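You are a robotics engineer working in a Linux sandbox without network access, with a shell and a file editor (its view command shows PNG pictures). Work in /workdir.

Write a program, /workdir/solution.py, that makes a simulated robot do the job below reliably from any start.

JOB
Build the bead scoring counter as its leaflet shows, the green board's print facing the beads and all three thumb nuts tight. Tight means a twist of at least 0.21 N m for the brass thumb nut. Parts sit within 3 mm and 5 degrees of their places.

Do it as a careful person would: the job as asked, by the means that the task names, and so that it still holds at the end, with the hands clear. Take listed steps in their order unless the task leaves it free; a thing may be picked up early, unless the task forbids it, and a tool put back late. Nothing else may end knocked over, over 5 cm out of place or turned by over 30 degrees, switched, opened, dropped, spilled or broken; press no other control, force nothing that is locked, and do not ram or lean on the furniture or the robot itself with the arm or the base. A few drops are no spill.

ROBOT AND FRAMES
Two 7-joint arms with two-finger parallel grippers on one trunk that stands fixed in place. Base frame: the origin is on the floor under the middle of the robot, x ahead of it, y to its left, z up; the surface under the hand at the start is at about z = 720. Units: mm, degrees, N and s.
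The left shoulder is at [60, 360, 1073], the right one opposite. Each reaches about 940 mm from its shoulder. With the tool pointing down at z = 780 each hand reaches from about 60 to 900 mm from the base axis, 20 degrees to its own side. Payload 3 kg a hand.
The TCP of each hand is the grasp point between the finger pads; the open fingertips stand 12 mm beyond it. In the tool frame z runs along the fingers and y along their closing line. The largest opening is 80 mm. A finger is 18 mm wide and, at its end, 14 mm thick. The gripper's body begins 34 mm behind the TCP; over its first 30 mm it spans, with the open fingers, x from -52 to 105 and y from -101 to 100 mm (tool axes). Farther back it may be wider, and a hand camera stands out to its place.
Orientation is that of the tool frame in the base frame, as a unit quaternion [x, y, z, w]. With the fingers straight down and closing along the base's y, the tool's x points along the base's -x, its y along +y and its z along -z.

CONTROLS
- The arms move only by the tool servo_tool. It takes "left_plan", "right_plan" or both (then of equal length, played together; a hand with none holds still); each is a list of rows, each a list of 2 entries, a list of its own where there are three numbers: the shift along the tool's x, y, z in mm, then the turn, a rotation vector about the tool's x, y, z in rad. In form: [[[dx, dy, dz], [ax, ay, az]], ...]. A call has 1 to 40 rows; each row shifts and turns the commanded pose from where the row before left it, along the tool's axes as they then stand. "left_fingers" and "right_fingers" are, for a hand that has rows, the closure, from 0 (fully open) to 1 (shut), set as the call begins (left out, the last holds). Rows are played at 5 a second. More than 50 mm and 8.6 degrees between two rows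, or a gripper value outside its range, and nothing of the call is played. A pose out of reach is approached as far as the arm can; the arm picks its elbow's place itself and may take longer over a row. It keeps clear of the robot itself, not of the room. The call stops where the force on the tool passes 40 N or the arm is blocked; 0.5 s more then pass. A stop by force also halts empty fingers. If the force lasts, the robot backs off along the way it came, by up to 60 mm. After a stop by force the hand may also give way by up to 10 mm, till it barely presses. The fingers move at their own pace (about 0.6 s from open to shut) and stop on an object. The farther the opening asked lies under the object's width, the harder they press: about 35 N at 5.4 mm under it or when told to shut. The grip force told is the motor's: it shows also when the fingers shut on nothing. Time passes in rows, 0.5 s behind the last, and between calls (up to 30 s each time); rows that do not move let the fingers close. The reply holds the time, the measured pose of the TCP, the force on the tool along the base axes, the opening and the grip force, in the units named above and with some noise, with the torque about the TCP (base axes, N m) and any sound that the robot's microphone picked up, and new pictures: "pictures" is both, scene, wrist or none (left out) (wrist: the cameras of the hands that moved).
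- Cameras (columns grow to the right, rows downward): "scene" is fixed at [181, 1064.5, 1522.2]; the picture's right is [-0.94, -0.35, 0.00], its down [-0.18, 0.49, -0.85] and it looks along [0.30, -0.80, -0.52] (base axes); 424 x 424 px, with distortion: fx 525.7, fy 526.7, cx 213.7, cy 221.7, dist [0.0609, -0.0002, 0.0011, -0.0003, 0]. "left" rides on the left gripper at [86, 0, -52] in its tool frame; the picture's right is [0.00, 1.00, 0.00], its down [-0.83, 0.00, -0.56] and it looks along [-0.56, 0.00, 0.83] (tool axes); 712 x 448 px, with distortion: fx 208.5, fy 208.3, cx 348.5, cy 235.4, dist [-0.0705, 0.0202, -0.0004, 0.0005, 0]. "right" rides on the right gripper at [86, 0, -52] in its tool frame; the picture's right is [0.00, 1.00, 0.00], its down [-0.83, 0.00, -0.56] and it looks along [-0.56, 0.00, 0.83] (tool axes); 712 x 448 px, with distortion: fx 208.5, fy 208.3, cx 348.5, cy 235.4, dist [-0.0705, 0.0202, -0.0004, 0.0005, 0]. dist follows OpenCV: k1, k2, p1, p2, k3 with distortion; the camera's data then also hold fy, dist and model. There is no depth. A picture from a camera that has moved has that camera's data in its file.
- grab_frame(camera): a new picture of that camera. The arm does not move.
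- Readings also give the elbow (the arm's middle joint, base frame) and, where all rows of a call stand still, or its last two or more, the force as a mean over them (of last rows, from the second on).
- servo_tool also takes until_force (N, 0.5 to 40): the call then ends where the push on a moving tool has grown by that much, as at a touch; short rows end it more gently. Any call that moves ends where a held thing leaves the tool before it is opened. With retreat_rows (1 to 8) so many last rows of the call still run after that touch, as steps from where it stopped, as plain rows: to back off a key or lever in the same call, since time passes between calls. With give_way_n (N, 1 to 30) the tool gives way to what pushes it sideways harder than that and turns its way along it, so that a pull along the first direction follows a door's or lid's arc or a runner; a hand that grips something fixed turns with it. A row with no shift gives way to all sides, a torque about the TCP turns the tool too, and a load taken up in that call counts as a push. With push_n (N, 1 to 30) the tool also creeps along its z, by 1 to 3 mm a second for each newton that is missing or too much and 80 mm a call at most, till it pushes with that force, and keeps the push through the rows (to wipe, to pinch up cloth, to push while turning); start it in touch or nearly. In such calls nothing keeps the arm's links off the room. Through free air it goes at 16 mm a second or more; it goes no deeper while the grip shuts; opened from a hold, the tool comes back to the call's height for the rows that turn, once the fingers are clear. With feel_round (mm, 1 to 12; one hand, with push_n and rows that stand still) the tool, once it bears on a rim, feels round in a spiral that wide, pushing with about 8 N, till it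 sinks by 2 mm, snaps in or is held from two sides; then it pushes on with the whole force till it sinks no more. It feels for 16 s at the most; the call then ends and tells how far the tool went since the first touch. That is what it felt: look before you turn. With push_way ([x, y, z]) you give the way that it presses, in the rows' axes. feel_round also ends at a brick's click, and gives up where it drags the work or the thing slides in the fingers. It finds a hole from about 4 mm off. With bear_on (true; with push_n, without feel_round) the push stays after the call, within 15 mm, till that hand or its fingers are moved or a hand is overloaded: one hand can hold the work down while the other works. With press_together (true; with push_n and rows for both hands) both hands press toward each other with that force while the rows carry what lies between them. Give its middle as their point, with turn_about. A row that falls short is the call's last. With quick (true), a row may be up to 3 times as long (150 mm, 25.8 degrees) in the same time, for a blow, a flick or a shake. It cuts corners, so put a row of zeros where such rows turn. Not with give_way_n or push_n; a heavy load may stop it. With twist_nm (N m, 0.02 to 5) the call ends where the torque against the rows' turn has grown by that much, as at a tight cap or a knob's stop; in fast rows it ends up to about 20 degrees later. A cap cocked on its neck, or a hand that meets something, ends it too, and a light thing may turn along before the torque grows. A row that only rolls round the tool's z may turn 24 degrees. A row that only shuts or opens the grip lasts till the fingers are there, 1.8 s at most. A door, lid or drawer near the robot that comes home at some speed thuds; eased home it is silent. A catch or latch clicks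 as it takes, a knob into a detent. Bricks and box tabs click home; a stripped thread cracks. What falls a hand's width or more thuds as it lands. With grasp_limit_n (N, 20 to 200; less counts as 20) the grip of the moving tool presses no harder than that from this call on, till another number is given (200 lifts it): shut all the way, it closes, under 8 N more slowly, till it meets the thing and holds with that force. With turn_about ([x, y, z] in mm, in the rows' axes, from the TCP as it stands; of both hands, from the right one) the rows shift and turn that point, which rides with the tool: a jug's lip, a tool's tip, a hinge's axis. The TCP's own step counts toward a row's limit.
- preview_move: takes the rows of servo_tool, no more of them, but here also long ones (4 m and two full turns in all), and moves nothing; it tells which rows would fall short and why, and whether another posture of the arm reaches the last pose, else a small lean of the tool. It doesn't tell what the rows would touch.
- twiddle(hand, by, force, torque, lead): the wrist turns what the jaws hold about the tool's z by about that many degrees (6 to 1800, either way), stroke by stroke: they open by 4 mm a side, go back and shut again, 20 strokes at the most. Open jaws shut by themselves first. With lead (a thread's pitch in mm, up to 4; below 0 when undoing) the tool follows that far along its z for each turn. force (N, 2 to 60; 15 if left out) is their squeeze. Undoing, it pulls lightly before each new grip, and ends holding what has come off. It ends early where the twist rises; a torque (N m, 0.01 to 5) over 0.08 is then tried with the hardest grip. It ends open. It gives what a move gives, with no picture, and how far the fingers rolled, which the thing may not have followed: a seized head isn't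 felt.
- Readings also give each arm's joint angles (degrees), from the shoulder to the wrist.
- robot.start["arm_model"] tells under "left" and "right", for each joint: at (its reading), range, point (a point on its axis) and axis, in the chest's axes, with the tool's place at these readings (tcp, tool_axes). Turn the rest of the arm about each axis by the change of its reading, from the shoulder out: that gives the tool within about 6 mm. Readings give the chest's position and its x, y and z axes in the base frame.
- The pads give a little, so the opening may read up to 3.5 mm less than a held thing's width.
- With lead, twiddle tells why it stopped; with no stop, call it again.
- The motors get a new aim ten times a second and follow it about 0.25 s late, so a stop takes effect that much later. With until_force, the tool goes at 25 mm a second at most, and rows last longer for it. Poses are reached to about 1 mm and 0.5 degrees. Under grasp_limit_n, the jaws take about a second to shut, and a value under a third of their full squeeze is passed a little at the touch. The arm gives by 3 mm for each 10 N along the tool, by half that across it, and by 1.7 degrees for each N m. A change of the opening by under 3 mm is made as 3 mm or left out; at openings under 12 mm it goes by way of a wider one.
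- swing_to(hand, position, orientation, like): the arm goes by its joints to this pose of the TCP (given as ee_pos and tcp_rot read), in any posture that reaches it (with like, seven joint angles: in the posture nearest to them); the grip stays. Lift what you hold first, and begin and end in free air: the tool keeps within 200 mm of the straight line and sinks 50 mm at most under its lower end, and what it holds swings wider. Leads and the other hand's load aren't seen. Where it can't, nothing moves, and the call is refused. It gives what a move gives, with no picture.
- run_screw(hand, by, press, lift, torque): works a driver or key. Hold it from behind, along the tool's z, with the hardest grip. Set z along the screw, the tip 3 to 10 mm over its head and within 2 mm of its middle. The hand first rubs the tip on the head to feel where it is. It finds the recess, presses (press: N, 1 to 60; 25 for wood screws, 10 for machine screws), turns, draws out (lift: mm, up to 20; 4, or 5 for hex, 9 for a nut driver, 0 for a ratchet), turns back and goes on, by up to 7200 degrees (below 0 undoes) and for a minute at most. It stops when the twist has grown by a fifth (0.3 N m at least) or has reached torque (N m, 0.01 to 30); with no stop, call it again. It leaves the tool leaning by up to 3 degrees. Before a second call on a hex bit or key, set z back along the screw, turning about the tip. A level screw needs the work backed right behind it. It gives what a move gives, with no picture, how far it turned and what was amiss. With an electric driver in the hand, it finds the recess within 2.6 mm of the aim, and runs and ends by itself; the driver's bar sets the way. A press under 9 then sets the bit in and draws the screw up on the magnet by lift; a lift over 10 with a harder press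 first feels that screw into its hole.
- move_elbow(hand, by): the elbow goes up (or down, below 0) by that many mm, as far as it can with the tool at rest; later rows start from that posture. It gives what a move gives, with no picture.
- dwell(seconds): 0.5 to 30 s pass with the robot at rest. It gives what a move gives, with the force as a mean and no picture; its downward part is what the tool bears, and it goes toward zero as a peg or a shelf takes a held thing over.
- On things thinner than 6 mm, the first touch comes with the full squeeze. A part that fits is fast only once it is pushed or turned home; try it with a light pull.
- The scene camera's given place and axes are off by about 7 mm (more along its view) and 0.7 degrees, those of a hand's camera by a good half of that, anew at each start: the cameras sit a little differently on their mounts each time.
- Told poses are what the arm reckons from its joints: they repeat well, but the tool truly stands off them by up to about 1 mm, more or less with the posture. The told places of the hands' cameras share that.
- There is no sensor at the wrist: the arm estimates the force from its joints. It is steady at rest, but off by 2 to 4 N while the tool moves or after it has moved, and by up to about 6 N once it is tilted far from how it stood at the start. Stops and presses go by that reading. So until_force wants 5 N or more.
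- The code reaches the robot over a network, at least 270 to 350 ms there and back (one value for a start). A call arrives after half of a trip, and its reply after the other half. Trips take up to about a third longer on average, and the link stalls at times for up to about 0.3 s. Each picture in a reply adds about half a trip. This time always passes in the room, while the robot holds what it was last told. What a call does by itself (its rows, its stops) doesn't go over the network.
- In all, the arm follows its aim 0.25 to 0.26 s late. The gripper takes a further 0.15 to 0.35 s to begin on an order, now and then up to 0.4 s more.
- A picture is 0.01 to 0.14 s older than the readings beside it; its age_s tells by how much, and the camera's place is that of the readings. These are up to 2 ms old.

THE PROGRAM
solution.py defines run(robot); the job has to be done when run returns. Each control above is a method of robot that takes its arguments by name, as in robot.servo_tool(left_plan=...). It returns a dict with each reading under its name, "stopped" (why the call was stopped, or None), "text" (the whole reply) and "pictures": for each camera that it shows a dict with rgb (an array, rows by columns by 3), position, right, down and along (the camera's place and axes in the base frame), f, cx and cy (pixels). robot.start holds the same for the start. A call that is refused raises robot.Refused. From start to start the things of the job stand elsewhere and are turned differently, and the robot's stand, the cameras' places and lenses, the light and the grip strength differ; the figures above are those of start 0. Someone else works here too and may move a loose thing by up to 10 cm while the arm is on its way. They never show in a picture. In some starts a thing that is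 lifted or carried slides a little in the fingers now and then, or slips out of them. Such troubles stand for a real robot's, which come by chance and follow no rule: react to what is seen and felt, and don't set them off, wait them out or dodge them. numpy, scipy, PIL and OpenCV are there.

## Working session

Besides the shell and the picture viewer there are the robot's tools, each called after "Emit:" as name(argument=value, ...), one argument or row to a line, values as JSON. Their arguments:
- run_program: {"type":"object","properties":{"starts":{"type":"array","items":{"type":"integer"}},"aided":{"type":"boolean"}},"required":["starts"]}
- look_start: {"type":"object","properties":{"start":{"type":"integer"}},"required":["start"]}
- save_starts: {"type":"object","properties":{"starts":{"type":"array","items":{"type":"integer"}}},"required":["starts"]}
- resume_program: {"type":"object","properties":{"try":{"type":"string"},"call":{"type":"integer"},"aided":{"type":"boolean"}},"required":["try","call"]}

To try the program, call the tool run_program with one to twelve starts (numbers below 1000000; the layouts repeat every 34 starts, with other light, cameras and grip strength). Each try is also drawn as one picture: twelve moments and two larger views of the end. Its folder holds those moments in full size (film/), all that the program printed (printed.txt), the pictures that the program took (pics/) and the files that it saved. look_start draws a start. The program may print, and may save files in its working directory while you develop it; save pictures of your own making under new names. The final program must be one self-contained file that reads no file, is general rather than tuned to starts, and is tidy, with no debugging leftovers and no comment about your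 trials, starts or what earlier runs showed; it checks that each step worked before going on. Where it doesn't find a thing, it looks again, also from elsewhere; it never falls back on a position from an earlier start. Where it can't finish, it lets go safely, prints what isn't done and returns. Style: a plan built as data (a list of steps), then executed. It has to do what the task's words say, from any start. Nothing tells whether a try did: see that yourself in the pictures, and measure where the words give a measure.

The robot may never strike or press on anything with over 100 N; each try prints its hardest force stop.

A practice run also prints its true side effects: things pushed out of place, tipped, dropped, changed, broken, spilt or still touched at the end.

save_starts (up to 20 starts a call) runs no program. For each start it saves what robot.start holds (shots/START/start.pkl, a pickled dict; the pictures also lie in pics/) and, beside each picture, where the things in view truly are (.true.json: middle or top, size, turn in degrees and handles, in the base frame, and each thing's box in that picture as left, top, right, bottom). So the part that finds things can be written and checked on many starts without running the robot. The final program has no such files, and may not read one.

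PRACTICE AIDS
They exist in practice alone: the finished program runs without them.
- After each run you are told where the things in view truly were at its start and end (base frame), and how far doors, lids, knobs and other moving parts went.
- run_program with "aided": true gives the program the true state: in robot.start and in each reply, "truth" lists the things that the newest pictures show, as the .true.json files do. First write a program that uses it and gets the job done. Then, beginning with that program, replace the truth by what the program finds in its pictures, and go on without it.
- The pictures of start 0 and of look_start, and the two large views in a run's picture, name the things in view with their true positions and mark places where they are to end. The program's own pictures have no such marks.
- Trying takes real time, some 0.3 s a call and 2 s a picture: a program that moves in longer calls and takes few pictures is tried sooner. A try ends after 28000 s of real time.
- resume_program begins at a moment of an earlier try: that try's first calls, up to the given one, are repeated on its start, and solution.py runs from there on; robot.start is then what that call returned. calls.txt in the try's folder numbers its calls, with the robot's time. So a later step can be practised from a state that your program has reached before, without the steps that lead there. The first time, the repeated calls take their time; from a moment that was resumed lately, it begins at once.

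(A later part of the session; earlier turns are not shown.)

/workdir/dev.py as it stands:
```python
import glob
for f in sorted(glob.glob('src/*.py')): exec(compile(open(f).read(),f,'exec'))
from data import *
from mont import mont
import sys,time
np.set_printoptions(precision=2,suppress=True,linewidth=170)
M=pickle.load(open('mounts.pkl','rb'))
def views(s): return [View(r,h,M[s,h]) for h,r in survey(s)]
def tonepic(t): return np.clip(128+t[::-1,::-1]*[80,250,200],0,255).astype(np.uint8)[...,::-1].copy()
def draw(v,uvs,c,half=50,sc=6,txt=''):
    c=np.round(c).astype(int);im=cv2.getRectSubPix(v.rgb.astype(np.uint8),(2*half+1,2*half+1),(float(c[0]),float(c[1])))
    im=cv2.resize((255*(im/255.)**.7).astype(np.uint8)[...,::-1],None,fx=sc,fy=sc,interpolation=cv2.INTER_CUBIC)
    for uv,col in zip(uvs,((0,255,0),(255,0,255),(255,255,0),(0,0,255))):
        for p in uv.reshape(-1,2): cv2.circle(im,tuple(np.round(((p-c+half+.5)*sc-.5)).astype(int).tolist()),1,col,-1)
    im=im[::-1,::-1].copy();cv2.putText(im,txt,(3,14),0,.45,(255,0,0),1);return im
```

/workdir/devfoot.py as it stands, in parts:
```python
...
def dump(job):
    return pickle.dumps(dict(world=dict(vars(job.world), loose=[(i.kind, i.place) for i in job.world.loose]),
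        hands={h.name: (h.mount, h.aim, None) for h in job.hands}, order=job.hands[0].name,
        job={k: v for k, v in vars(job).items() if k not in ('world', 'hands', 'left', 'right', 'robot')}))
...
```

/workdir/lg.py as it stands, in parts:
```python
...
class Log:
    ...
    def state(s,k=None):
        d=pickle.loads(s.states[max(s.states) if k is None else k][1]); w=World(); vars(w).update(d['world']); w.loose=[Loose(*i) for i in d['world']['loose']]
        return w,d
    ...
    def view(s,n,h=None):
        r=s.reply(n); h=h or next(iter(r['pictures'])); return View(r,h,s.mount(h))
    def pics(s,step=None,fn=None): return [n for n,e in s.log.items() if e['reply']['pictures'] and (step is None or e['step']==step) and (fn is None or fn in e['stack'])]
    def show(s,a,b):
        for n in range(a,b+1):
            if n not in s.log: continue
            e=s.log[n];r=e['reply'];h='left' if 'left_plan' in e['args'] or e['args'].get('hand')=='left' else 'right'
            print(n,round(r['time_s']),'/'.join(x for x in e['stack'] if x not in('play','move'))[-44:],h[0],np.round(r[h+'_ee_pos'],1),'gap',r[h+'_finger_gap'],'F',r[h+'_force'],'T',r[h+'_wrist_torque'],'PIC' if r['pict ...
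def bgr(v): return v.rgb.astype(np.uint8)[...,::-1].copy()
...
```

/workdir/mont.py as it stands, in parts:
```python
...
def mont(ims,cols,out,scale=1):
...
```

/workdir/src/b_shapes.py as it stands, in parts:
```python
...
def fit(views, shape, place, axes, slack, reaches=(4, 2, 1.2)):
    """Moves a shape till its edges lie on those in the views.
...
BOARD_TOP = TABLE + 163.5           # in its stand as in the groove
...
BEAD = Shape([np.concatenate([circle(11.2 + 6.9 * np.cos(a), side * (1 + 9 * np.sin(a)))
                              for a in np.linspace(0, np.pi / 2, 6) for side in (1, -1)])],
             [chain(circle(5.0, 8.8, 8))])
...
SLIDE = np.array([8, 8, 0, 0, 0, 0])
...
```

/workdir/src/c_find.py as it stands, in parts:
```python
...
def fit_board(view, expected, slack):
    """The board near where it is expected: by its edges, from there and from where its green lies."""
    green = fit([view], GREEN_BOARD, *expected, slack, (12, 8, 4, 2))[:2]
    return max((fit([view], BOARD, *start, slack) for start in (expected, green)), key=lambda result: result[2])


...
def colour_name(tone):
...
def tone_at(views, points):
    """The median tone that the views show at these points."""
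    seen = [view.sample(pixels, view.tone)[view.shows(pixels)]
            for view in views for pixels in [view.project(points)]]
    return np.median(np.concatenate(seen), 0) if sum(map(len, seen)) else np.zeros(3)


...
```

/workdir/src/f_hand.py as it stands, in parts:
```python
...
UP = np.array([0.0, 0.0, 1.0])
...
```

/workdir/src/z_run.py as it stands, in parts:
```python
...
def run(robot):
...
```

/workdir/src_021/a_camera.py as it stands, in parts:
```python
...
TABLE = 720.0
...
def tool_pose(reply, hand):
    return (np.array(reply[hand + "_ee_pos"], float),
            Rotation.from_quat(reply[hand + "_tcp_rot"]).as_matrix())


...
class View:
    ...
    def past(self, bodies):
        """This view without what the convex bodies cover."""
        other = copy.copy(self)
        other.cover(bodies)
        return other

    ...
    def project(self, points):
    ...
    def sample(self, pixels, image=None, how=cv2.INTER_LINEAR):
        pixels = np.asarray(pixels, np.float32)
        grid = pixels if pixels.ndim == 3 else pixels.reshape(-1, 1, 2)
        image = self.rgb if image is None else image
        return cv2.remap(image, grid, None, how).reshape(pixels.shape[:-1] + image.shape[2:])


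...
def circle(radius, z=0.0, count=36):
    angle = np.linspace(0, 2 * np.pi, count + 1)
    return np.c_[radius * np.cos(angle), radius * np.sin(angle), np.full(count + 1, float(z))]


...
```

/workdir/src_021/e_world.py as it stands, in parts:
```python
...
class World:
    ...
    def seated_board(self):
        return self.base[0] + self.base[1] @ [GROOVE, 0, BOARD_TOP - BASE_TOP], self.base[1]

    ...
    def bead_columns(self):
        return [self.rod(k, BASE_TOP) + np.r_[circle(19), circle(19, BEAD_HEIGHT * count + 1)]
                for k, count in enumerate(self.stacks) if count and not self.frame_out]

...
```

```bash
cd /workdir && cat > t50.py <<'E'
from lg import *
L=Log('026_start52')
L.show(78,100)
for k in (1,2,5): 
    w=L.state(k)[0];print(k,[(i.kind,i.place[:2].round().tolist()) for i in w.loose])
ims=[]
for n in (25,46,55,83):
    v=L.view(n);im=bgr(v);cv2.putText(im,str(n),(10,30),0,1,(0,255,255),2);ims.append(im)
mont(ims,2,'v/a.png',1)
E
python t50.py
```

```text
78 339 clear_awkward/bring_into_open/pick/grip l [841.7  32.5 737.1] gap 35.1 F [1.8, 1.0, -0.4] T [-0.04, 0.04, -0.02]  
79 346 clear_awkward/bring_into_open/set_down l [478.5 118.6 984.9] gap 35.1 F [1.4, 0.5, -1.0] T [0.18, -0.05, 0.05]  
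80 349 clear_awkward/bring_into_open/set_down l [479.1 118.5 761.8] gap 35.1 F [0.4, 0.7, 0.8] T [0.16, -0.28, 0.06]  
81 352 clear_awkward/bring_into_open/set_down l [479.4 118.7 736.8] gap 35.1 F [0.3, 0.1, 0.8] T [0.09, -0.26, 0.12]  
82 354 ear_awkward/bring_into_open/set_down/release l [479.3 118.7 735.8] gap 50.1 F [-0.1, 1.1, 1.0] T [0.0, -0.37, 0.16]  
83 357 clear_awkward/bring_into_open/set_down/view l [479.2 119.1 984.9] gap 50.1 F [0.0, 1.1, -0.2] T [-0.16, -0.18, 0.07] PIC 
84 360 wkward/bring_into_open/return_frame/use/park l [ 377.5  519.2 1020.5] gap 50.1 F [1.2, -1.5, -1.6] T [0.06, -0.14, -0.06]  
85 362 g_into_open/return_frame/use/park/lift_elbow l [ 379.6  520.2 1019.9] gap 50.1 F [0.2, 0.3, -0.2] T [0.05, -0.16, -0.1]  
86 368 clear_awkward/bring_into_open/return_frame r [649.3 -38.2 984.4] gap 8.8 F [-1.1, -0.6, -3.7] T [0.12, -0.18, 0.03]  
87 371 ar_awkward/bring_into_open/return_frame/view r [649.3 -37.2 930.4] gap 8.8 F [-1.2, 0.8, -3.6] T [-0.08, -0.13, 0.19] PIC 
88 372 clear_awkward/bring_into_open/return_frame r [649.5 -37.7 908. ] gap 8.8 F [-0.1, 0.2, -3.3] T [-0.02, -0.01, 0.23]  
89 375 awkward/bring_into_open/return_frame/ease_in r [659.6 -36.1 906.8] gap 8.8 F [-0.5, -1.4, -3.1] T [0.2, -0.13, 0.03]  
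90 377 awkward/bring_into_open/return_frame/ease_in r [660.1 -36.1 899.4] gap 8.8 F [-0.7, 0.0, -2.5] T [0.13, 0.1, 0.3]  
91 378 awkward/bring_into_open/return_frame/ease_in r [664.3 -31.6 899.5] gap 8.8 F [-1.8, -0.6, -3.4] T [-0.13, -0.13, -0.02]  
92 382 awkward/bring_into_open/return_frame/ease_in r [651.5 -36.5 895.6] gap 8.8 F [-1.0, 1.0, -2.5] T [-0.11, 0.06, 0.09]  
93 384 awkward/bring_into_open/return_frame/ease_in r [649.7 -37.6 885.8] gap 8.8 F [-1.6, -1.6, 0.9] T [0.16, -0.14, 0.09]  
94 386 awkward/bring_into_open/return_frame/release r [649.5 -37.6 885.8] gap 29.8 F [-0.9, -0.1, -0.1] T [0.11, -0.11, 0.1]  
95 388 ar_awkward/bring_into_open/return_frame/view r [649.6 -38.1 935.6] gap 29.8 F [-1.3, 0.2, 0.7] T [0.03, -0.1, 0.02] PIC 
96 390 thread_bead/shows_bead/<genexpr>/view r [558.8  23.6 984.7] gap 29.8 F [-0.6, 0.5, -0.5] T [-0.04, -0.03, 0.09] PIC 
97 392 thread_bead/shows_bead/<genexpr>/view r [519.2 -16.7 984.9] gap 29.8 F [0.1, 0.1, -0.1] T [0.13, 0.26, 0.15] PIC 
98 399 thread_bead/fetch/pick/view r [613.4 114.3 984.5] gap 49.8 F [-0.6, -0.9, -0.2] T [0.17, -0.08, 0.13] PIC 
99 401 thread_bead/fetch/pick/lift_elbow r [614.  114.2 985. ] gap 49.8 F [-0.1, -0.5, 0.3] T [0.31, 0.11, -0.01]  
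100 404 thread_bead/fetch/pick/view r [613.4 114.  789.6] gap 49.8 F [-0.6, 0.5, 0.9] T [-0.01, 0.05, 0.05] PIC 
1 [('red', [850.0, 218.0]), ('red', [446.0, 37.0]), ('nut', [530.0, -226.0]), ('red', [746.0, 249.0]), ('black', [727.0, -104.0]), ('yellow', [744.0, 137.0]), ('yellow', [656.0, 187.0]), ('white', [735.0, -30.0]), ('white', [483.0, 241.0]), ('white', [614.0, 114.0]), ('red', [523.0, 26.0]), ('black', [467.0, -197.0]), ('black', [812.0, 139.0]), ('nut', [570.0, -146.0]), ('yellow', [628.0, -247.0]), ('white', [844.0, 33.0]), ('nut', [551.0, -56.0]), ('yellow', [774.0, 62.0])]
2 [('red', [850.0, 218.0]), ('red', [446.0, 37.0]), ('nut', [530.0, -226.0]), ('red', [746.0, 249.0]), ('black', [727.0, -104.0]), ('yellow', [744.0, 137.0]), ('yellow', [656.0, 187.0]), ('white', [735.0, -30.0]), ('white', [483.0, 241.0]), ('white', [614.0, 114.0]), ('red', [523.0, 26.0]), ('black', [467.0, -197.0]), ('black', [812.0, 139.0]), ('nut', [570.0, -146.0]), ('yellow', [628.0, -247.0]), ('nut', [551.0, -56.0]), ('yellow', [774.0, 62.0]), ('yellow', [479.0, 119.0])]
5 [('red', [850.0, 218.0]), ('red', [446.0, 37.0]), ('nut', [530.0, -226.0]), ('red', [746.0, 249.0]), ('black', [727.0, -104.0]), ('yellow', [744.0, 137.0]), ('yellow', [656.0, 187.0]), ('red', [523.0, 26.0]), ('black', [467.0, -197.0]), ('black', [812.0, 139.0]), ('nut', [570.0, -146.0]), ('yellow', [628.0, -247.0]), ('nut', [551.0, -56.0]), ('yellow', [774.0, 62.0]), ('yellow', [479.0, 119.0])]
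```

View /workdir/v/a.png

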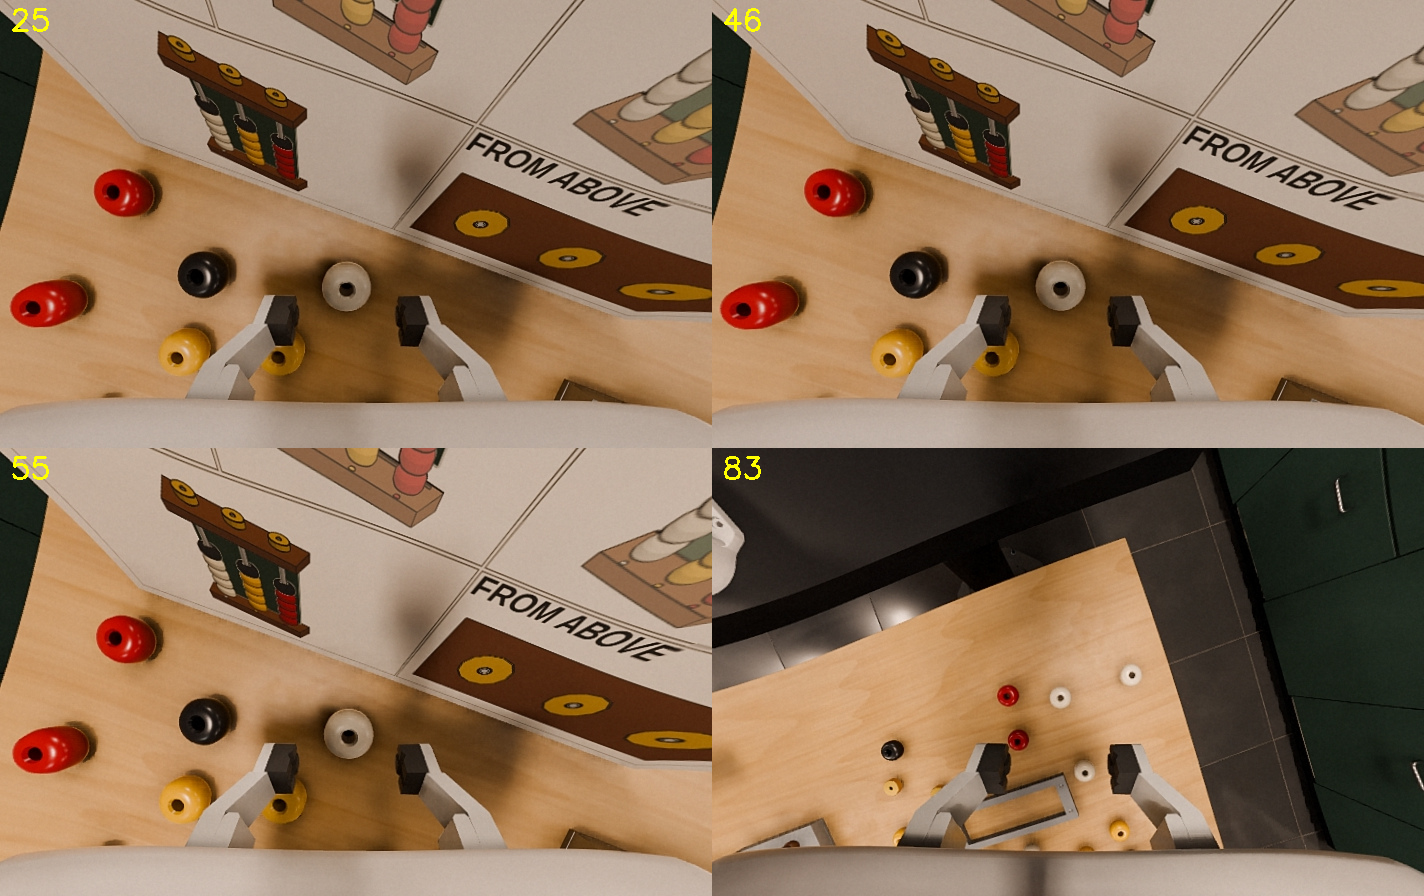

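```bash
cd /workdir && cat > t51.py <<'E'
from lg import *
import re
from multiprocessing import Pool
def f(run):
    try: L=Log(run[5:])
    except Exception: return []
    if 2 not in L.states: return []
    w=L.state(1)[0];out=[]
    try: mounts=L.state()[1]
    except Exception: return []
    for n in L.pics(fn='pick'):
        e=L.log[n]
        if not 1<=e['step']<=16: continue
        h=next(iter(e['reply']['pictures']));p=np.array(e['reply'][h+'_ee_pos'])
        it=min(w.loose,key=lambda i:np.linalg.norm(i.place[:2]-p[:2]))
        if np.linalg.norm(it.place[:2]-p[:2])>6 or it.kind=='nut': continue
        v=L.view(n);pl,_,s=fit([v],BEAD,it.place,np.eye(3),SLIDE,(7,4,2,1.2))
        top=np.r_[pl[:2],TABLE+18];px=v.project(top+circle(11))
        out.append((run[5:],n,it.kind,p[2]<900,s,tone_at([v],top+circle(11)),np.median(v.sample(px),0),tone_at([v],top+circle(1.5))))
    return out
runs=sorted(glob.glob('runs/02[0-6]*')+glob.glob('runs/01[6-9]*'))
with Pool(3) as P: R=sum(P.map(f,runs),[])
pickle.dump(R,open('col.pkl','wb'))
for near in (True,False):
  for k in ('white','yellow','red','black'):
    T=np.array([r[5] for r in R if r[2]==k and r[3]==near and r[4]>.4]);C=np.array([r[6] for r in R if r[2]==k and r[3]==near and r[4]>.4]);l=np.log(C+8)
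    print(near,k,len(T));print(np.percentile(np.c_[T,l[:,0]-l[:,1],l[:,1]-l[:,2]],[0,1,50,99,100],axis=0))
for r in R:
    if colour_name(r[5])!=r[2] or r[4]<.5: print(r)
E
time python t51.py
```

```text
multiprocessing.pool.RemoteTraceback: 
"""
Traceback (most recent call last):
  File "/workdir/t51.py", line 8, in f
    w=L.state(1)[0];out=[]
      ~~~~~~~^^^
  File "/workdir/lg.py", line 8, in state
    d=pickle.loads(s.states[max(s.states) if k is None else k][1]); w=World(); vars(w).update(d['world']); w.loose=[Loose(*i) for i in d['world']['loose']]
                   ~~~~~~~~^^^^^^^^^^^^^^^^^^^^^^^^^^^^^^^^^^^
KeyError: 1
"""

The above exception was the direct cause of the following exception:

Traceback (most recent call last):
  File "/workdir/t51.py", line 22, in <module>
    with Pool(3) as P: R=sum(P.map(f,runs),[])
                             ~~~~~^^^^^^^^
KeyError: 1

real	0m25.519s
user	0m38.781s
sys	0m3.401s
```

```bash
cd /workdir && sed -i 's/if 2 not in L.states: return \[\]/if 2 not in L.states or 1 not in L.states: return []/' t51.py && time python t51.py
```

```text
True white 92
[[-0.19 -0.26 -0.54  0.01  0.04]
 [-0.12 -0.25 -0.48  0.01  0.05]
 [ 0.2  -0.17 -0.28  0.1   0.13]
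 [ 0.44 -0.06 -0.09  0.17  0.22]
 [ 0.45 -0.06 -0.09  0.17  0.26]]
True yellow 84
[[-0.3   0.01  0.16  0.22  0.45]
 [-0.29  0.01  0.36  0.26  0.7 ]
 [ 0.01  0.08  1.85  0.35  2.32]
 [ 0.26  0.13  2.37  0.42  2.75]
 [ 0.29  0.13  2.38  0.43  2.81]]
True red 84
[[-1.68  0.8  -0.51  1.09 -0.  ]
 [-1.65  0.82 -0.49  1.1   0.02]
 [-1.08  1.71 -0.28  2.05  0.26]
 [-0.36  2.29  0.04  2.6   0.54]
 [-0.34  2.34  0.06  2.62  0.57]]
True black 63
[[-2.26 -0.23 -0.46  0.08 -0.01]
 [-2.21 -0.22 -0.46  0.08  0.02]
 [-1.72 -0.14 -0.31  0.17  0.13]
 [-1.06 -0.01 -0.17  0.27  0.26]
 [-1.05  0.   -0.16  0.28  0.33]]
False white 96
[[-0.03 -0.23 -0.42 -0.    0.02]
 [-0.01 -0.22 -0.41 -0.    0.03]
 [ 0.16 -0.16 -0.24  0.09  0.1 ]
 [ 0.32 -0.1  -0.12  0.14  0.18]
 [ 0.44 -0.1  -0.12  0.14  0.18]]
False yellow 86
[[-0.16  0.01  0.08  0.18  0.27]
 [-0.13  0.01  0.12  0.18  0.32]
 [ 0.08  0.06  0.69  0.3   1.04]
 [ 0.21  0.13  1.94  0.4   2.28]
 [ 0.32  0.13  1.94  0.4   2.28]]
False red 85
[[-1.44  0.92 -0.31  1.13  0.1 ]
 [-1.42  0.94 -0.3   1.14  0.12]
 [-0.82  1.5   0.01  1.74  0.33]
 [-0.42  2.01  0.18  2.34  0.58]
 [-0.42  2.11  0.19  2.38  0.61]]
False black 63
[[-1.8  -0.18 -0.39  0.06  0.04]
 [-1.76 -0.17 -0.39  0.07  0.04]
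 [-1.43 -0.09 -0.21  0.16  0.13]
 [-1.12  0.03 -0.1   0.26  0.22]
 [-1.11  0.03 -0.1   0.27  0.24]]
('020_start3', 66, 'white', np.True_, 0.10903821140527725, array([ 0.02, -0.  , -0.02], dtype=float32), array([193.88, 141.88,  84.94], dtype=float32), array([ 0.05, -0.03, -0.05], dtype=float32))
('020_start5', 37, 'white', np.True_, 0.048374325037002563, array([-0.02,  0.03,  0.11], dtype=float32), array([153.4 , 108.34,  61.35], dtype=float32), array([-0.  ,  0.02,  0.07], dtype=float32))
('020_start6', 213, 'red', np.True_, 0.41304346919059753, array([-1.12,  1.45, -0.14], dtype=float32), array([93.09, 10.56,  3.24], dtype=float32), array([-2.62, -0.13, -0.39], dtype=float32))
('020_start8', 127, 'red', np.True_, 0.47414231300354004, array([-1.26,  1.44, -0.41], dtype=float32), array([77.21,  5.46,  3.39], dtype=float32), array([-2.68, -0.33, -0.55], dtype=float32))
('024_start36', 70, 'yellow', np.True_, 0.08815853297710419, array([ 0.03, -0.01, -0.02], dtype=float32), array([170.22, 129.05,  90.85], dtype=float32), array([ 0.05, -0.02, -0.04], dtype=float32))
('024_start50', 35, 'yellow', np.True_, 0.06885204464197159, array([-0.09,  0.04,  0.15], dtype=float32), array([142.6 ,  96.61,  47.83], dtype=float32), array([-0.06,  0.02,  0.11], dtype=float32))
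('024_start58', 38, 'red', np.True_, 0.12011769413948059, array([-0.1 ,  0.04,  0.13], dtype=float32), array([144.05, 100.05,  51.2 ], dtype=float32), array([-0.12,  0.05,  0.18], dtype=float32))
('026_start47', 27, 'red', np.True_, 0.47058823704719543, array([-1.03,  1.86, -0.12], dtype=float32), array([136.94,   8.17,   3.34], dtype=float32), array([-2.49,  0.08, -0.34], dtype=float32))
('026_start52', 25, 'white', np.True_, 0.6222222447395325, array([ 0.05, -0.06, -0.09], dtype=float32), array([137.45, 115.22,  91.44], dtype=float32), array([-1.44,  0.14,  0.12], dtype=float32))
('026_start52', 46, 'white', np.True_, 0.5555555820465088, array([ 0.06, -0.07, -0.1 ], dtype=float32), array([144.43, 122.28,  98.43], dtype=float32), array([-1.6 ,  0.11,  0.15], dtype=float32))
('026_start52', 55, 'white', np.True_, 0.4888888895511627, array([ 0.07, -0.06, -0.09], dtype=float32), array([155.53, 131.53, 105.84], dtype=float32), array([-1.58,  0.14,  0.2 ], dtype=float32))
('026_start52', 76, 'white', np.True_, 0.4888888895511627, array([ 0.07, -0.07, -0.1 ], dtype=float32), array([141.61, 119.61,  95.61], dtype=float32), array([-1.42,  0.13,  0.09], dtype=float32))
('026_start54', 42, 'white', np.True_, 0.18594622611999512, array([-0.24,  0.05,  0.17], dtype=float32), array([106.29,  70.01,  33.74], dtype=float32), array([-0.21,  0.04,  0.15], dtype=float32))
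('026_start55', 20, 'white', np.True_, 0.1210239827632904, array([-0.54,  0.1 ,  0.31], dtype=float32), array([96.  , 62.  , 25.75], dtype=float32), array([-0.58,  0.1 ,  0.31], dtype=float32))
real	0m26.675s
user	0m42.404s
sys	0m3.660s
```

```bash
cd /workdir && cat > t50.py <<'E'
from lg import *
L=Log('026_start51')
a=L.states[18][0];b=L.states[19][0];print(a,b,L.state(18)[0].base)
L.show(a,a+45)
print()
L.show(b-32,b)
E
python t50.py
```

```text
230 415 (array([599.76,  11.6 , 740.  ]), array([[ 1.,  0.,  0.],
       [-0.,  1., -0.],
       [-0.,  0.,  1.]]))
230 698 thread_bead/shows_bead/<genexpr>/view l [509.5 -49.9 984.6] gap 44.1 F [0.6, -1.6, -0.3] T [0.21, 0.09, 0.07] PIC 
231 703 place_board/take_board/use/park l [ 379.4  520.9 1019.9] gap 44.1 F [0.4, -1.7, -1.5] T [0.19, -0.2, 0.08]  
232 706 place_board/take_board/use/park/lift_elbow l [ 379.9  520.2 1020.6] gap 44.1 F [0.2, -0.4, -0.6] T [0.15, -0.06, 0.09]  
233 710 place_board/take_board/view r [ 614.5 -174.6  985. ] gap 79.8 F [-0.6, 0.1, -0.7] T [-0.01, -0.15, 0.02] PIC 
234 712 place_board/take_board/lift_elbow r [ 613.6 -173.6  984.9] gap 79.8 F [-1.9, 1.0, 0.2] T [-0.05, -0.36, 0.04]  
235 716 place_board/take_board r [ 754.9 -227.1  934.7] gap 25.9 F [-0.4, 1.2, 0.9] T [-0.14, -0.19, -0.11]  
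236 719 place_board/take_board/descend r [ 753.1 -227.4  884.8] gap 25.9 F [-0.9, 0.1, 1.3] T [-0.03, -0.12, -0.01]  
237 721 place_board/take_board/grip r [ 753.5 -227.4  885. ] gap 3.8 F [0.2, -0.1, 1.0] T [-0.15, -0.28, -0.03]  
238 723 place_board/take_board r [ 753.6 -226.9  910.4] gap 3.5 F [0.7, -0.5, 0.0] T [-0.04, -0.1, -0.08]  
239 729 place_board r [632.6 -19.2 915.8] gap 3.5 F [-0.9, -0.3, 0.0] T [0.03, -0.24, 0.05]  
240 735 place_board/front_view/view l [399.4 152.1 934.9] gap 80.1 F [0.7, -1.2, -0.1] T [0.07, 0.0, 0.14] PIC 
241 738 place_board/seat_board r [631.8 -20.3 908.6] gap 3.5 F [-0.1, 0.2, -1.8] T [-0.16, -0.13, -0.05]  
242 741 place_board/seat_board/lower r [631.4 -20.1 898.1] gap 3.5 F [1.2, 1.6, 0.6] T [-0.16, 0.16, -0.09]  
243 743 place_board/seat_board/ease_in r [621.8 -20.4 899. ] gap 3.5 F [0.1, 1.3, -0.6] T [-0.12, -0.11, 0.01]  
244 746 place_board/seat_board/ease_in r [621.9 -29.5 896.8] gap 3.5 F [-1.5, 3.3, -0.9] T [0.01, -0.3, 0.04]  
245 748 place_board/seat_board/ease_in r [621.6 -21.3 894.8] gap 3.5 F [-1.0, 0.3, -1.2] T [-0.11, -0.26, -0.11]  
246 751 place_board/seat_board/ease_in r [621.  -20.6 888.3] gap 3.5 F [-1.1, 1.6, 0.8] T [-0.23, -0.05, 0.08]  stopped in row 10 (right hand): the force on the t
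247 753 place_board r [620.1 -20.1 914.3] gap 3.5 F [0.3, 0.3, -1.4] T [0.0, -0.11, 0.01]  
248 754 place_board/view l [399.4 152.1 935. ] gap 80.1 F [0.7, -1.2, -1.0] T [0.08, -0.03, 0.09] PIC 
249 757 place_board/seat_board r [630.5 -21.1 908.7] gap 3.5 F [1.9, 1.3, 0.7] T [-0.09, 0.01, -0.09]  
250 759 place_board/seat_board/lower r [630.5 -20.9 908.6] gap 3.5 F [0.1, 0.9, -0.1] T [-0.05, -0.15, -0.15]  stopped in row 7 (right hand): the force on the to
251 760 place_board/seat_board/ease_in r [629.7 -20.8 908.7] gap 3.5 F [0.5, 1.3, 2.6] T [-0.15, -0.27, -0.11]  
252 762 place_board/seat_board/ease_in r [637.4 -21.2 907.5] gap 3.5 F [-1.5, -0.5, 0.7] T [-0.06, -0.08, -0.08]  
253 765 place_board/seat_board/ease_in r [622.8 -20.5 907.1] gap 3.5 F [1.5, 0.2, -0.8] T [-0.14, 0.05, -0.01]  
254 767 place_board/seat_board/lower r [621.3 -20.4 903.6] gap 3.5 F [0.6, 1.4, -0.8] T [-0.3, -0.05, 0.0]  
255 768 place_board/seat_board/ease_in r [621.3 -20.4 904. ] gap 3.5 F [0.3, 1.3, -1.2] T [-0.26, -0.08, 0.03]  
256 771 place_board/seat_board/ease_in r [621.  -30.9 901.6] gap 3.5 F [-0.8, 2.9, -0.3] T [0.12, -0.13, -0.11]  
257 773 place_board/seat_board/ease_in r [621.4 -22.9 899.4] gap 3.5 F [-0.5, -0.8, -0.8] T [-0.01, -0.12, -0.06]  
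258 776 place_board/seat_board/ease_in r [617.6 -21.  888.2] gap 3.5 F [-0.4, 1.3, 1.1] T [-0.27, -0.2, 0.07]  stopped in row 12 (right hand): the force on the t
259 778 place_board r [617.7 -20.7 914.4] gap 3.5 F [0.4, 0.4, -1.5] T [-0.29, 0.05, -0.07]  
260 780 place_board/view l [399.4 152.1 935. ] gap 80.1 F [-0.3, -1.4, -1.6] T [0.09, -0.16, 0.09] PIC 
261 782 place_board/seat_board r [633.3 -20.7 907.7] gap 3.5 F [0.8, 0.1, -0.3] T [-0.15, -0.09, 0.04]  
262 786 place_board/seat_board/lower r [632.9 -20.3 898. ] gap 3.5 F [0.4, 0.5, -0.7] T [-0.19, -0.01, 0.11]  
263 788 place_board/seat_board/ease_in r [624.1 -21.  899.3] gap 3.5 F [0.3, 1.6, -0.8] T [-0.28, -0.07, 0.04]  
264 791 place_board/seat_board/ease_in r [624.  -30.6 896.5] gap 3.5 F [0.1, 0.5, -0.3] T [0.0, -0.02, -0.05]  
265 793 place_board/seat_board/ease_in r [623.4 -22.6 894.8] gap 3.5 F [0.4, 1.4, -0.5] T [0.0, -0.01, -0.07]  
266 795 place_board/seat_board/ease_in r [621.8 -20.4 888.4] gap 3.5 F [-0.9, 0.8, -0.2] T [-0.25, -0.12, 0.0]  stopped in row 10 (right hand): the force on the t
267 798 place_board r [621.6 -20.6 914.6] gap 3.5 F [-0.1, -0.6, -1.2] T [-0.03, -0.13, -0.02]  
268 799 place_board/view l [399.4 152.1 935. ] gap 80.1 F [-0.5, -0.2, -2.3] T [-0.05, -0.17, 0.08] PIC 
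269 802 place_board/seat_board r [632.2 -21.1 908.5] gap 3.5 F [1.4, 0.4, 3.1] T [-0.13, 0.06, 0.02]  
270 804 place_board/seat_board/lower r [632.8 -21.3 908.6] gap 3.5 F [1.0, 0.2, 1.7] T [-0.3, -0.02, 0.01]  stopped in row 7 (right hand): the force on the to
271 805 place_board/seat_board/ease_in r [631.1 -21.2 908.6] gap 3.5 F [1.7, 0.9, 3.1] T [-0.28, -0.02, 0.1]  
272 807 place_board/seat_board/ease_in r [638.3 -21.2 907.1] gap 3.5 F [0.5, 1.1, -0.8] T [-0.32, 0.12, -0.06]  
273 810 place_board/seat_board/ease_in r [623.6 -21.2 907.1] gap 3.5 F [2.1, -0.3, 0.3] T [-0.19, 0.09, 0.15]  
274 812 place_board/seat_board/lower r [622.8 -21.2 903.4] gap 3.5 F [1.8, 0.7, 0.4] T [-0.15, -0.02, 0.08]  
275 813 place_board/seat_board/ease_in r [622.8 -21.3 903.7] gap 3.5 F [1.4, 0.3, -0.1] T [-0.1, -0.07, 0.09]  

383 1041 recover/withdraw l [397.6 152.3 985.4] gap 80.1 F [-0.1, -2.3, -1.4] T [0.25, -0.06, -0.01]  
384 1042 recover/withdraw/lift_elbow l [398.  152.1 985.1] gap 80.1 F [0.1, -1.9, -1.8] T [0.12, -0.08, 0.13]  
385 1046 place_board/use/park l [ 379.7  520.5 1020.1] gap 80.1 F [-0.5, -2.2, -1.0] T [0.26, -0.14, 0.06]  
386 1048 place_board/use/park/lift_elbow l [ 380.   520.3 1019.3] gap 80.1 F [-0.7, -0.9, -0.8] T [0.07, -0.01, 0.05]  
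387 1052 place_board r [633.1 -20.2 912.9] gap 3.5 F [1.5, 0.2, -1.4] T [-0.03, 0.1, -0.06]  
388 1059 place_board/front_view/view l [398.6 152.5 935.9] gap 80.1 F [-1.3, -1.4, -1.2] T [0.11, -0.24, 0.05] PIC 
389 1061 place_board/seat_board r [631.7 -20.3 907.9] gap 3.5 F [0.6, 0.7, -0.4] T [-0.19, -0.05, 0.03]  
390 1065 place_board/seat_board/lower r [630.6 -20.8 898.8] gap 3.5 F [0.3, 0.4, -1.3] T [-0.14, -0.06, 0.0]  
391 1067 place_board/seat_board/ease_in r [622.6 -21.1 900. ] gap 3.5 F [0.5, -0.7, -0.4] T [0.03, -0.14, -0.11]  
392 1070 place_board/seat_board/ease_in r [622.6 -30.8 897.4] gap 3.5 F [0.0, 2.0, 0.8] T [-0.05, -0.08, 0.0]  
393 1072 place_board/seat_board/ease_in r [622.5 -22.9 894.2] gap 3.5 F [-0.2, 0.8, 0.0] T [-0.05, -0.01, 0.0]  
394 1075 place_board/seat_board/ease_in r [620.2 -21.1 888.1] gap 3.5 F [-0.9, 0.8, 0.5] T [-0.01, -0.17, -0.12]  stopped in row 11 (right hand): the force on the t
395 1077 place_board r [620.9 -21.1 913. ] gap 3.5 F [-1.2, -0.2, -2.7] T [0.06, -0.28, -0.04]  
396 1078 place_board/view l [398.5 152.3 935.8] gap 80.1 F [0.2, -1.3, -1.1] T [0.11, -0.09, 0.03] PIC 
397 1081 place_board/seat_board r [631.  -20.5 908.2] gap 3.5 F [1.4, 0.7, 3.3] T [-0.22, -0.08, -0.07]  
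398 1083 place_board/seat_board/lower r [630.6 -20.5 908.2] gap 3.5 F [1.2, -0.2, 0.9] T [-0.05, -0.11, 0.01]  stopped in row 7 (right hand): the force on the to
399 1084 place_board/seat_board/ease_in r [630.7 -20.5 908.2] gap 3.5 F [1.0, -0.3, 3.3] T [-0.05, -0.06, -0.02]  
400 1086 place_board/seat_board/ease_in r [638.2 -21.1 906.8] gap 3.5 F [-0.3, -0.7, 0.3] T [-0.17, -0.01, -0.02]  
401 1089 place_board/seat_board/ease_in r [622.9 -20.8 908.6] gap 3.5 F [1.1, 1.3, 3.2] T [-0.18, -0.2, 0.03]  
402 1092 place_board/seat_board/lower r [622.8 -21.  908.5] gap 3.5 F [0.6, 2.2, 1.2] T [-0.26, -0.18, 0.16]  stopped in row 7 (right hand): the force on the to
403 1093 place_board r [623.  -20.7 912.9] gap 3.5 F [-0.2, 0.8, -1.4] T [-0.19, -0.22, -0.04]  
404 1094 place_board/view l [398.5 152.3 935.8] gap 80.1 F [0.4, -1.5, -2.1] T [0.07, -0.08, 0.03] PIC 
405 1096 place_board/seat_board r [633.4 -21.6 907.9] gap 3.5 F [0.1, -0.3, 0.8] T [-0.08, -0.19, -0.08]  
406 1100 place_board/seat_board/lower r [633.3 -21.3 898.6] gap 3.5 F [1.3, 0.0, -0.3] T [-0.12, -0.02, -0.05]  
407 1102 place_board/seat_board/ease_in r [624.5 -21.8 900. ] gap 3.5 F [1.6, -0.1, -0.4] T [-0.09, 0.01, -0.08]  
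408 1104 place_board/seat_board/ease_in r [624.4 -31.3 897.5] gap 3.5 F [0.6, 0.4, -0.5] T [-0.05, -0.09, -0.15]  
409 1106 place_board/seat_board/ease_in r [624.2 -23.4 894.4] gap 3.5 F [-0.3, -0.4, -1.2] T [-0.03, -0.12, 0.02]  
410 1110 place_board/seat_board/ease_in r [621.9 -21.8 887.9] gap 3.5 F [0.0, 1.2, -1.7] T [-0.07, -0.16, -0.01]  stopped in row 11 (right hand): the force on the t
411 1111 place_board/view l [398.5 152.2 935.8] gap 80.1 F [-0.1, -1.1, -1.7] T [0.06, -0.11, 0.1] PIC 
412 1112 place_board/release r [622.2 -22.2 887.8] gap 19.6 F [-0.1, 0.6, -1.9] T [0.0, -0.17, 0.03]  
413 1115 place_board r [621.6 -22.9 984.3] gap 19.6 F [0.6, -1.3, -0.4] T [0.12, -0.16, 0.07]  
414 1116 place_board/view l [398.5 152.2 935.8] gap 80.1 F [0.4, -1.0, -1.1] T [0.03, -0.05, 0.13] PIC 
415 1119 place_board/park l [ 378.9  520.3 1021. ] gap 80.1 F [-0.5, -0.2, -1.6] T [0.08, -0.2, 0.16]  
```

```bash
cd /workdir && cat > t52.py <<'E'
from lg import *
for run in sorted(glob.glob('runs/026*')+glob.glob('runs/024*')):
    L=Log(run[5:])
    if 19 not in L.states: continue
    w=L.state(18)[0];goal=w.seated_board();out=[]
    g=[n for n,e in L.log.items() if e['stack'][:3]==['place_board','take_board','grip']][0]
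    h='left' if 'left_plan' in L.log[g]['args'] else 'right';z0=L.log[g]['reply'][h+'_ee_pos'][2]
    for n in L.pics(step=18):
        e=L.log[n];r=e['reply'];p=tool_pose(r,h)[0]
        if e['stack'][:2]!=['place_board','view'] or 895<p[2]<960: continue
        v=L.view(n).past(w.bead_columns())
        held=p[2]<900
        ex=(goal[0]+UP*(p[2]-z0)*held,goal[1])
        lean=0.3 if held else 2
        b=fit_board(v,ex,[lean,5,3,3,lean/2,0])
        out.append(f'{n}:{"H" if held else "F"} tcp{(p[2]-z0)*held:+.1f} z{b[0][2]-BOARD_TOP:+.1f} y{b[0][1]-goal[0][1]:+.1f} s{b[2]:.2f}')
    print(run[5:],z0,*out,sep=' | ')
E
python t52.py
```

```text
024_start34 | 883.9 | 324:H tcp+1.5 z-1.3 y-0.8 s0.65 | 327:F tcp+0.0 z-1.9 y-1.3 s0.75
024_start38 | 884.2 | 270:H tcp+1.7 z-1.9 y-1.5 s0.68 | 273:F tcp+0.0 z-2.1 y-1.8 s0.75
024_start43 | 883.9 | 314:H tcp+1.1 z-0.4 y-1.2 s0.75 | 317:F tcp+0.0 z-1.6 y-2.4 s0.70
024_start45 | 885.0 | 238:H tcp+1.1 z-2.0 y-0.7 s0.79 | 241:F tcp+0.0 z-2.5 y-0.9 s0.77
024_start50 | 884.2 | 323:H tcp+1.8 z+1.5 y-1.8 s0.81 | 326:F tcp+0.0 z-1.8 y-2.4 s0.68
024_start58 | 885.7 | 353:H tcp+1.5 z-0.3 y-1.3 s0.63 | 356:F tcp+0.0 z+2.6 y+1.9 s0.80
026_start47 | 885.0 | 227:H tcp+1.4 z-1.6 y-2.3 s0.72 | 230:F tcp+0.0 z-2.6 y-2.6 s0.78
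026_start48 | 884.1 | 201:H tcp+1.7 z+2.2 y-1.8 s0.85 | 204:F tcp+0.0 z+0.4 y-2.6 s0.83
026_start49 | 884.7 | 211:H tcp+1.7 z-1.2 y-1.1 s0.71 | 214:F tcp+0.0 z-2.0 y-2.2 s0.73
026_start51 | 885.0 | 411:H tcp+3.0 z+0.9 y-1.9 s0.79 | 414:F tcp+0.0 z-1.1 y-3.2 s0.77
026_start53 | 884.3 | 322:H tcp+1.2 z-1.0 y-1.2 s0.71 | 325:F tcp+0.0 z-1.3 y-1.4 s0.81
026_start54 | 884.5 | 229:H tcp+1.3 z-1.0 y-1.1 s0.71 | 232:F tcp+0.0 z-1.5 y-1.9 s0.85
026_start55 | 884.7 | 255:H tcp+1.8 z-0.9 y-1.1 s0.82 | 258:F tcp+0.0 z-2.2 y-2.6 s0.79
```

```bash
cd /workdir && cat > t50.py <<'E'
from lg import *
L=Log('026_start53')
L.show(297,300);print(L.log[299]['reply']['text'][:900]);print(L.log[299]['reply']['left_joint angles'],L.start['arm_model']['left']['range'])
print()
for run in sorted(glob.glob('runs/02[0-46]*')):
    try: L=Log(run[5:])
    except Exception: continue
    g=None
    for n,e in L.log.items():
        r=e['reply']
        if 'grip' in e['stack'] and 'tighten_nut' not in e['stack']:
            h='left' if 'left_plan' in e['args'] else 'right';g=(n,r['time_s'],h,r[h+'_finger_gap'],tool_pose(r,h)[0])
        elif g and ('release' in e['stack'] or 'screw' in e['stack']): g=None
        elif g and r[g[2]+'_finger_gap']<0.7*g[3]:
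            print(run[5:],n,'step',e['step'],'gap',g[3],'dt',round(r['time_s']-g[1],1),'from',g[4].round(),'at',tool_pose(r,g[2])[0].round(),e['stack'][-3:],r.get('heard'));g=None
E
python t50.py
```

```text
297 894 place_board/take_board r [ 800.3 -385.2  909.5] gap 3.4 F [0.6, -0.9, -1.6] T [0.08, 0.14, -0.22]  
298 900 place_board r [ 681.6 -167.7  913.9] gap 3.2 F [3.0, 0.2, -0.1] T [-0.19, 0.32, -0.07]  
299 906 place_board/front_view/view l [445.7   1.8 932.2] gap 80.0 F [0.1, -2.5, 0.8] T [0.39, -0.02, 0.21] PIC 
300 908 recover/withdraw r [ 681.7 -167.8  914.2] gap 3.2 F [1.9, -1.1, 0.3] T [0.0, 0.17, -0.04]  
time_s: 906.2
left_ee_pos: [445.7, 1.8, 932.2]
left_tcp_rot: [0.301, 0.948, -0.03, 0.096]
left_force: [0.1, -2.5, 0.8]
left_mean force: [0.08, -2.57, 0.5]
left_wrist_torque: [0.39, -0.02, 0.21]
left_finger_gap: 80.0
left_gripper_force: 0.0
left_joint angles: [9.5, 5.6, 32.8, 139.4, -10.6, 24.8, 16.0]
left_elbow: [150.9, 299.1, 1380.9]
right_ee_pos: [681.8, -167.8, 914.2]
right_tcp_rot: [0.71, -0.705, 0.002, -0.001]
right_force: [2.0, -1.0, 0.1]
right_mean force: [1.92, -1.04, 0.23]
right_wrist_torque: [-0.03, 0.18, -0.05]
right_finger_gap: 3.2
right_gripper_force: 41.3
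right_joint angles: [6.1, 28.3, 12.3, 103.8, -7.9, 48.5, -68.2]
right_elbow: [278.1, -319.0, 1313.1]
left joints allow a turn about the tool's z of: [260.0, -100.0]
chest position: [0.3, -0.1, 1073.1]
chest axes: [[1.0, 0.0, -0.0001], [0.0, 1.0, 0.0], [0.0001, 0.0, 1.0]]
[9.5, 5.6, 32.8, 139.4, -10.6, 24.8, 16.0] [[-164.0, 164.0], [-99.0, 99.0], [-164.0, 164.0], [6.0, 174.0], [-164.0, 164.0], [-33.0, 179.0], [-209.0, 119.0]]

020_start3 97 step 5 gap 34.6 dt 1.8 from [ 682. -197.  736.] at [ 682. -198.  864.] ['put_over_tips', 'move', 'play'] None
024_start38 347 step 21 gap 28.7 dt 3.7 from [ 526. -108.  736.] at [485. -11. 985.] ['set_down', 'move', 'play'] thud
024_start38 441 step 22 gap 28.0 dt 8.9 from [679. -35. 737.] at [481.   0. 936.] ['set_down', 'move', 'play'] thud
024_start43 442 step 22 gap 28.2 dt 5.9 from [752. -69. 735.] at [539. -15. 985.] ['set_down', 'move', 'play'] thud
024_start43 473 step 22 gap 29.1 dt 2.1 from [ 387. -149.  734.] at [ 387. -148.  953.] ['put_over_tips', 'move', 'play'] thud
024_start45 23 step 2 gap 34.3 dt 2.1 from [504. 140. 734.] at [504. 140. 934.] ['put_over_tips', 'move', 'play'] thud
026_start51 88 step 8 gap 35.3 dt 4.3 from [486. 340. 734.] at [560. 128. 985.] ['put_over_tips', 'move', 'play'] thud
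026_start53 30 step 1 gap 33.6 dt 7.6 from [ 835. -103.  736.] at [ 460. -178.  933.] ['set_down', 'move', 'play'] thud
026_start53 177 step 12 gap 34.2 dt 3.8 from [399. -40. 734.] at [ 539. -129.  984.] ['put_over_tips', 'move', 'play'] thud
026_start53 332 step 19 gap 57.8 dt 1.7 from [ 683. -353.  734.] at [ 684. -353.  821.] ['put_over_tips', 'move', 'play'] None
026_start53 426 step 21 gap 28.4 dt 2.5 from [ 730. -182.  736.] at [ 730. -183.  960.] ['set_down', 'move', 'play'] thud
026_start53 523 step 22 gap 29.2 dt 10.5 from [ 767. -122.  736.] at [480.  -1. 761.] ['set_down', 'move', 'play'] None
```

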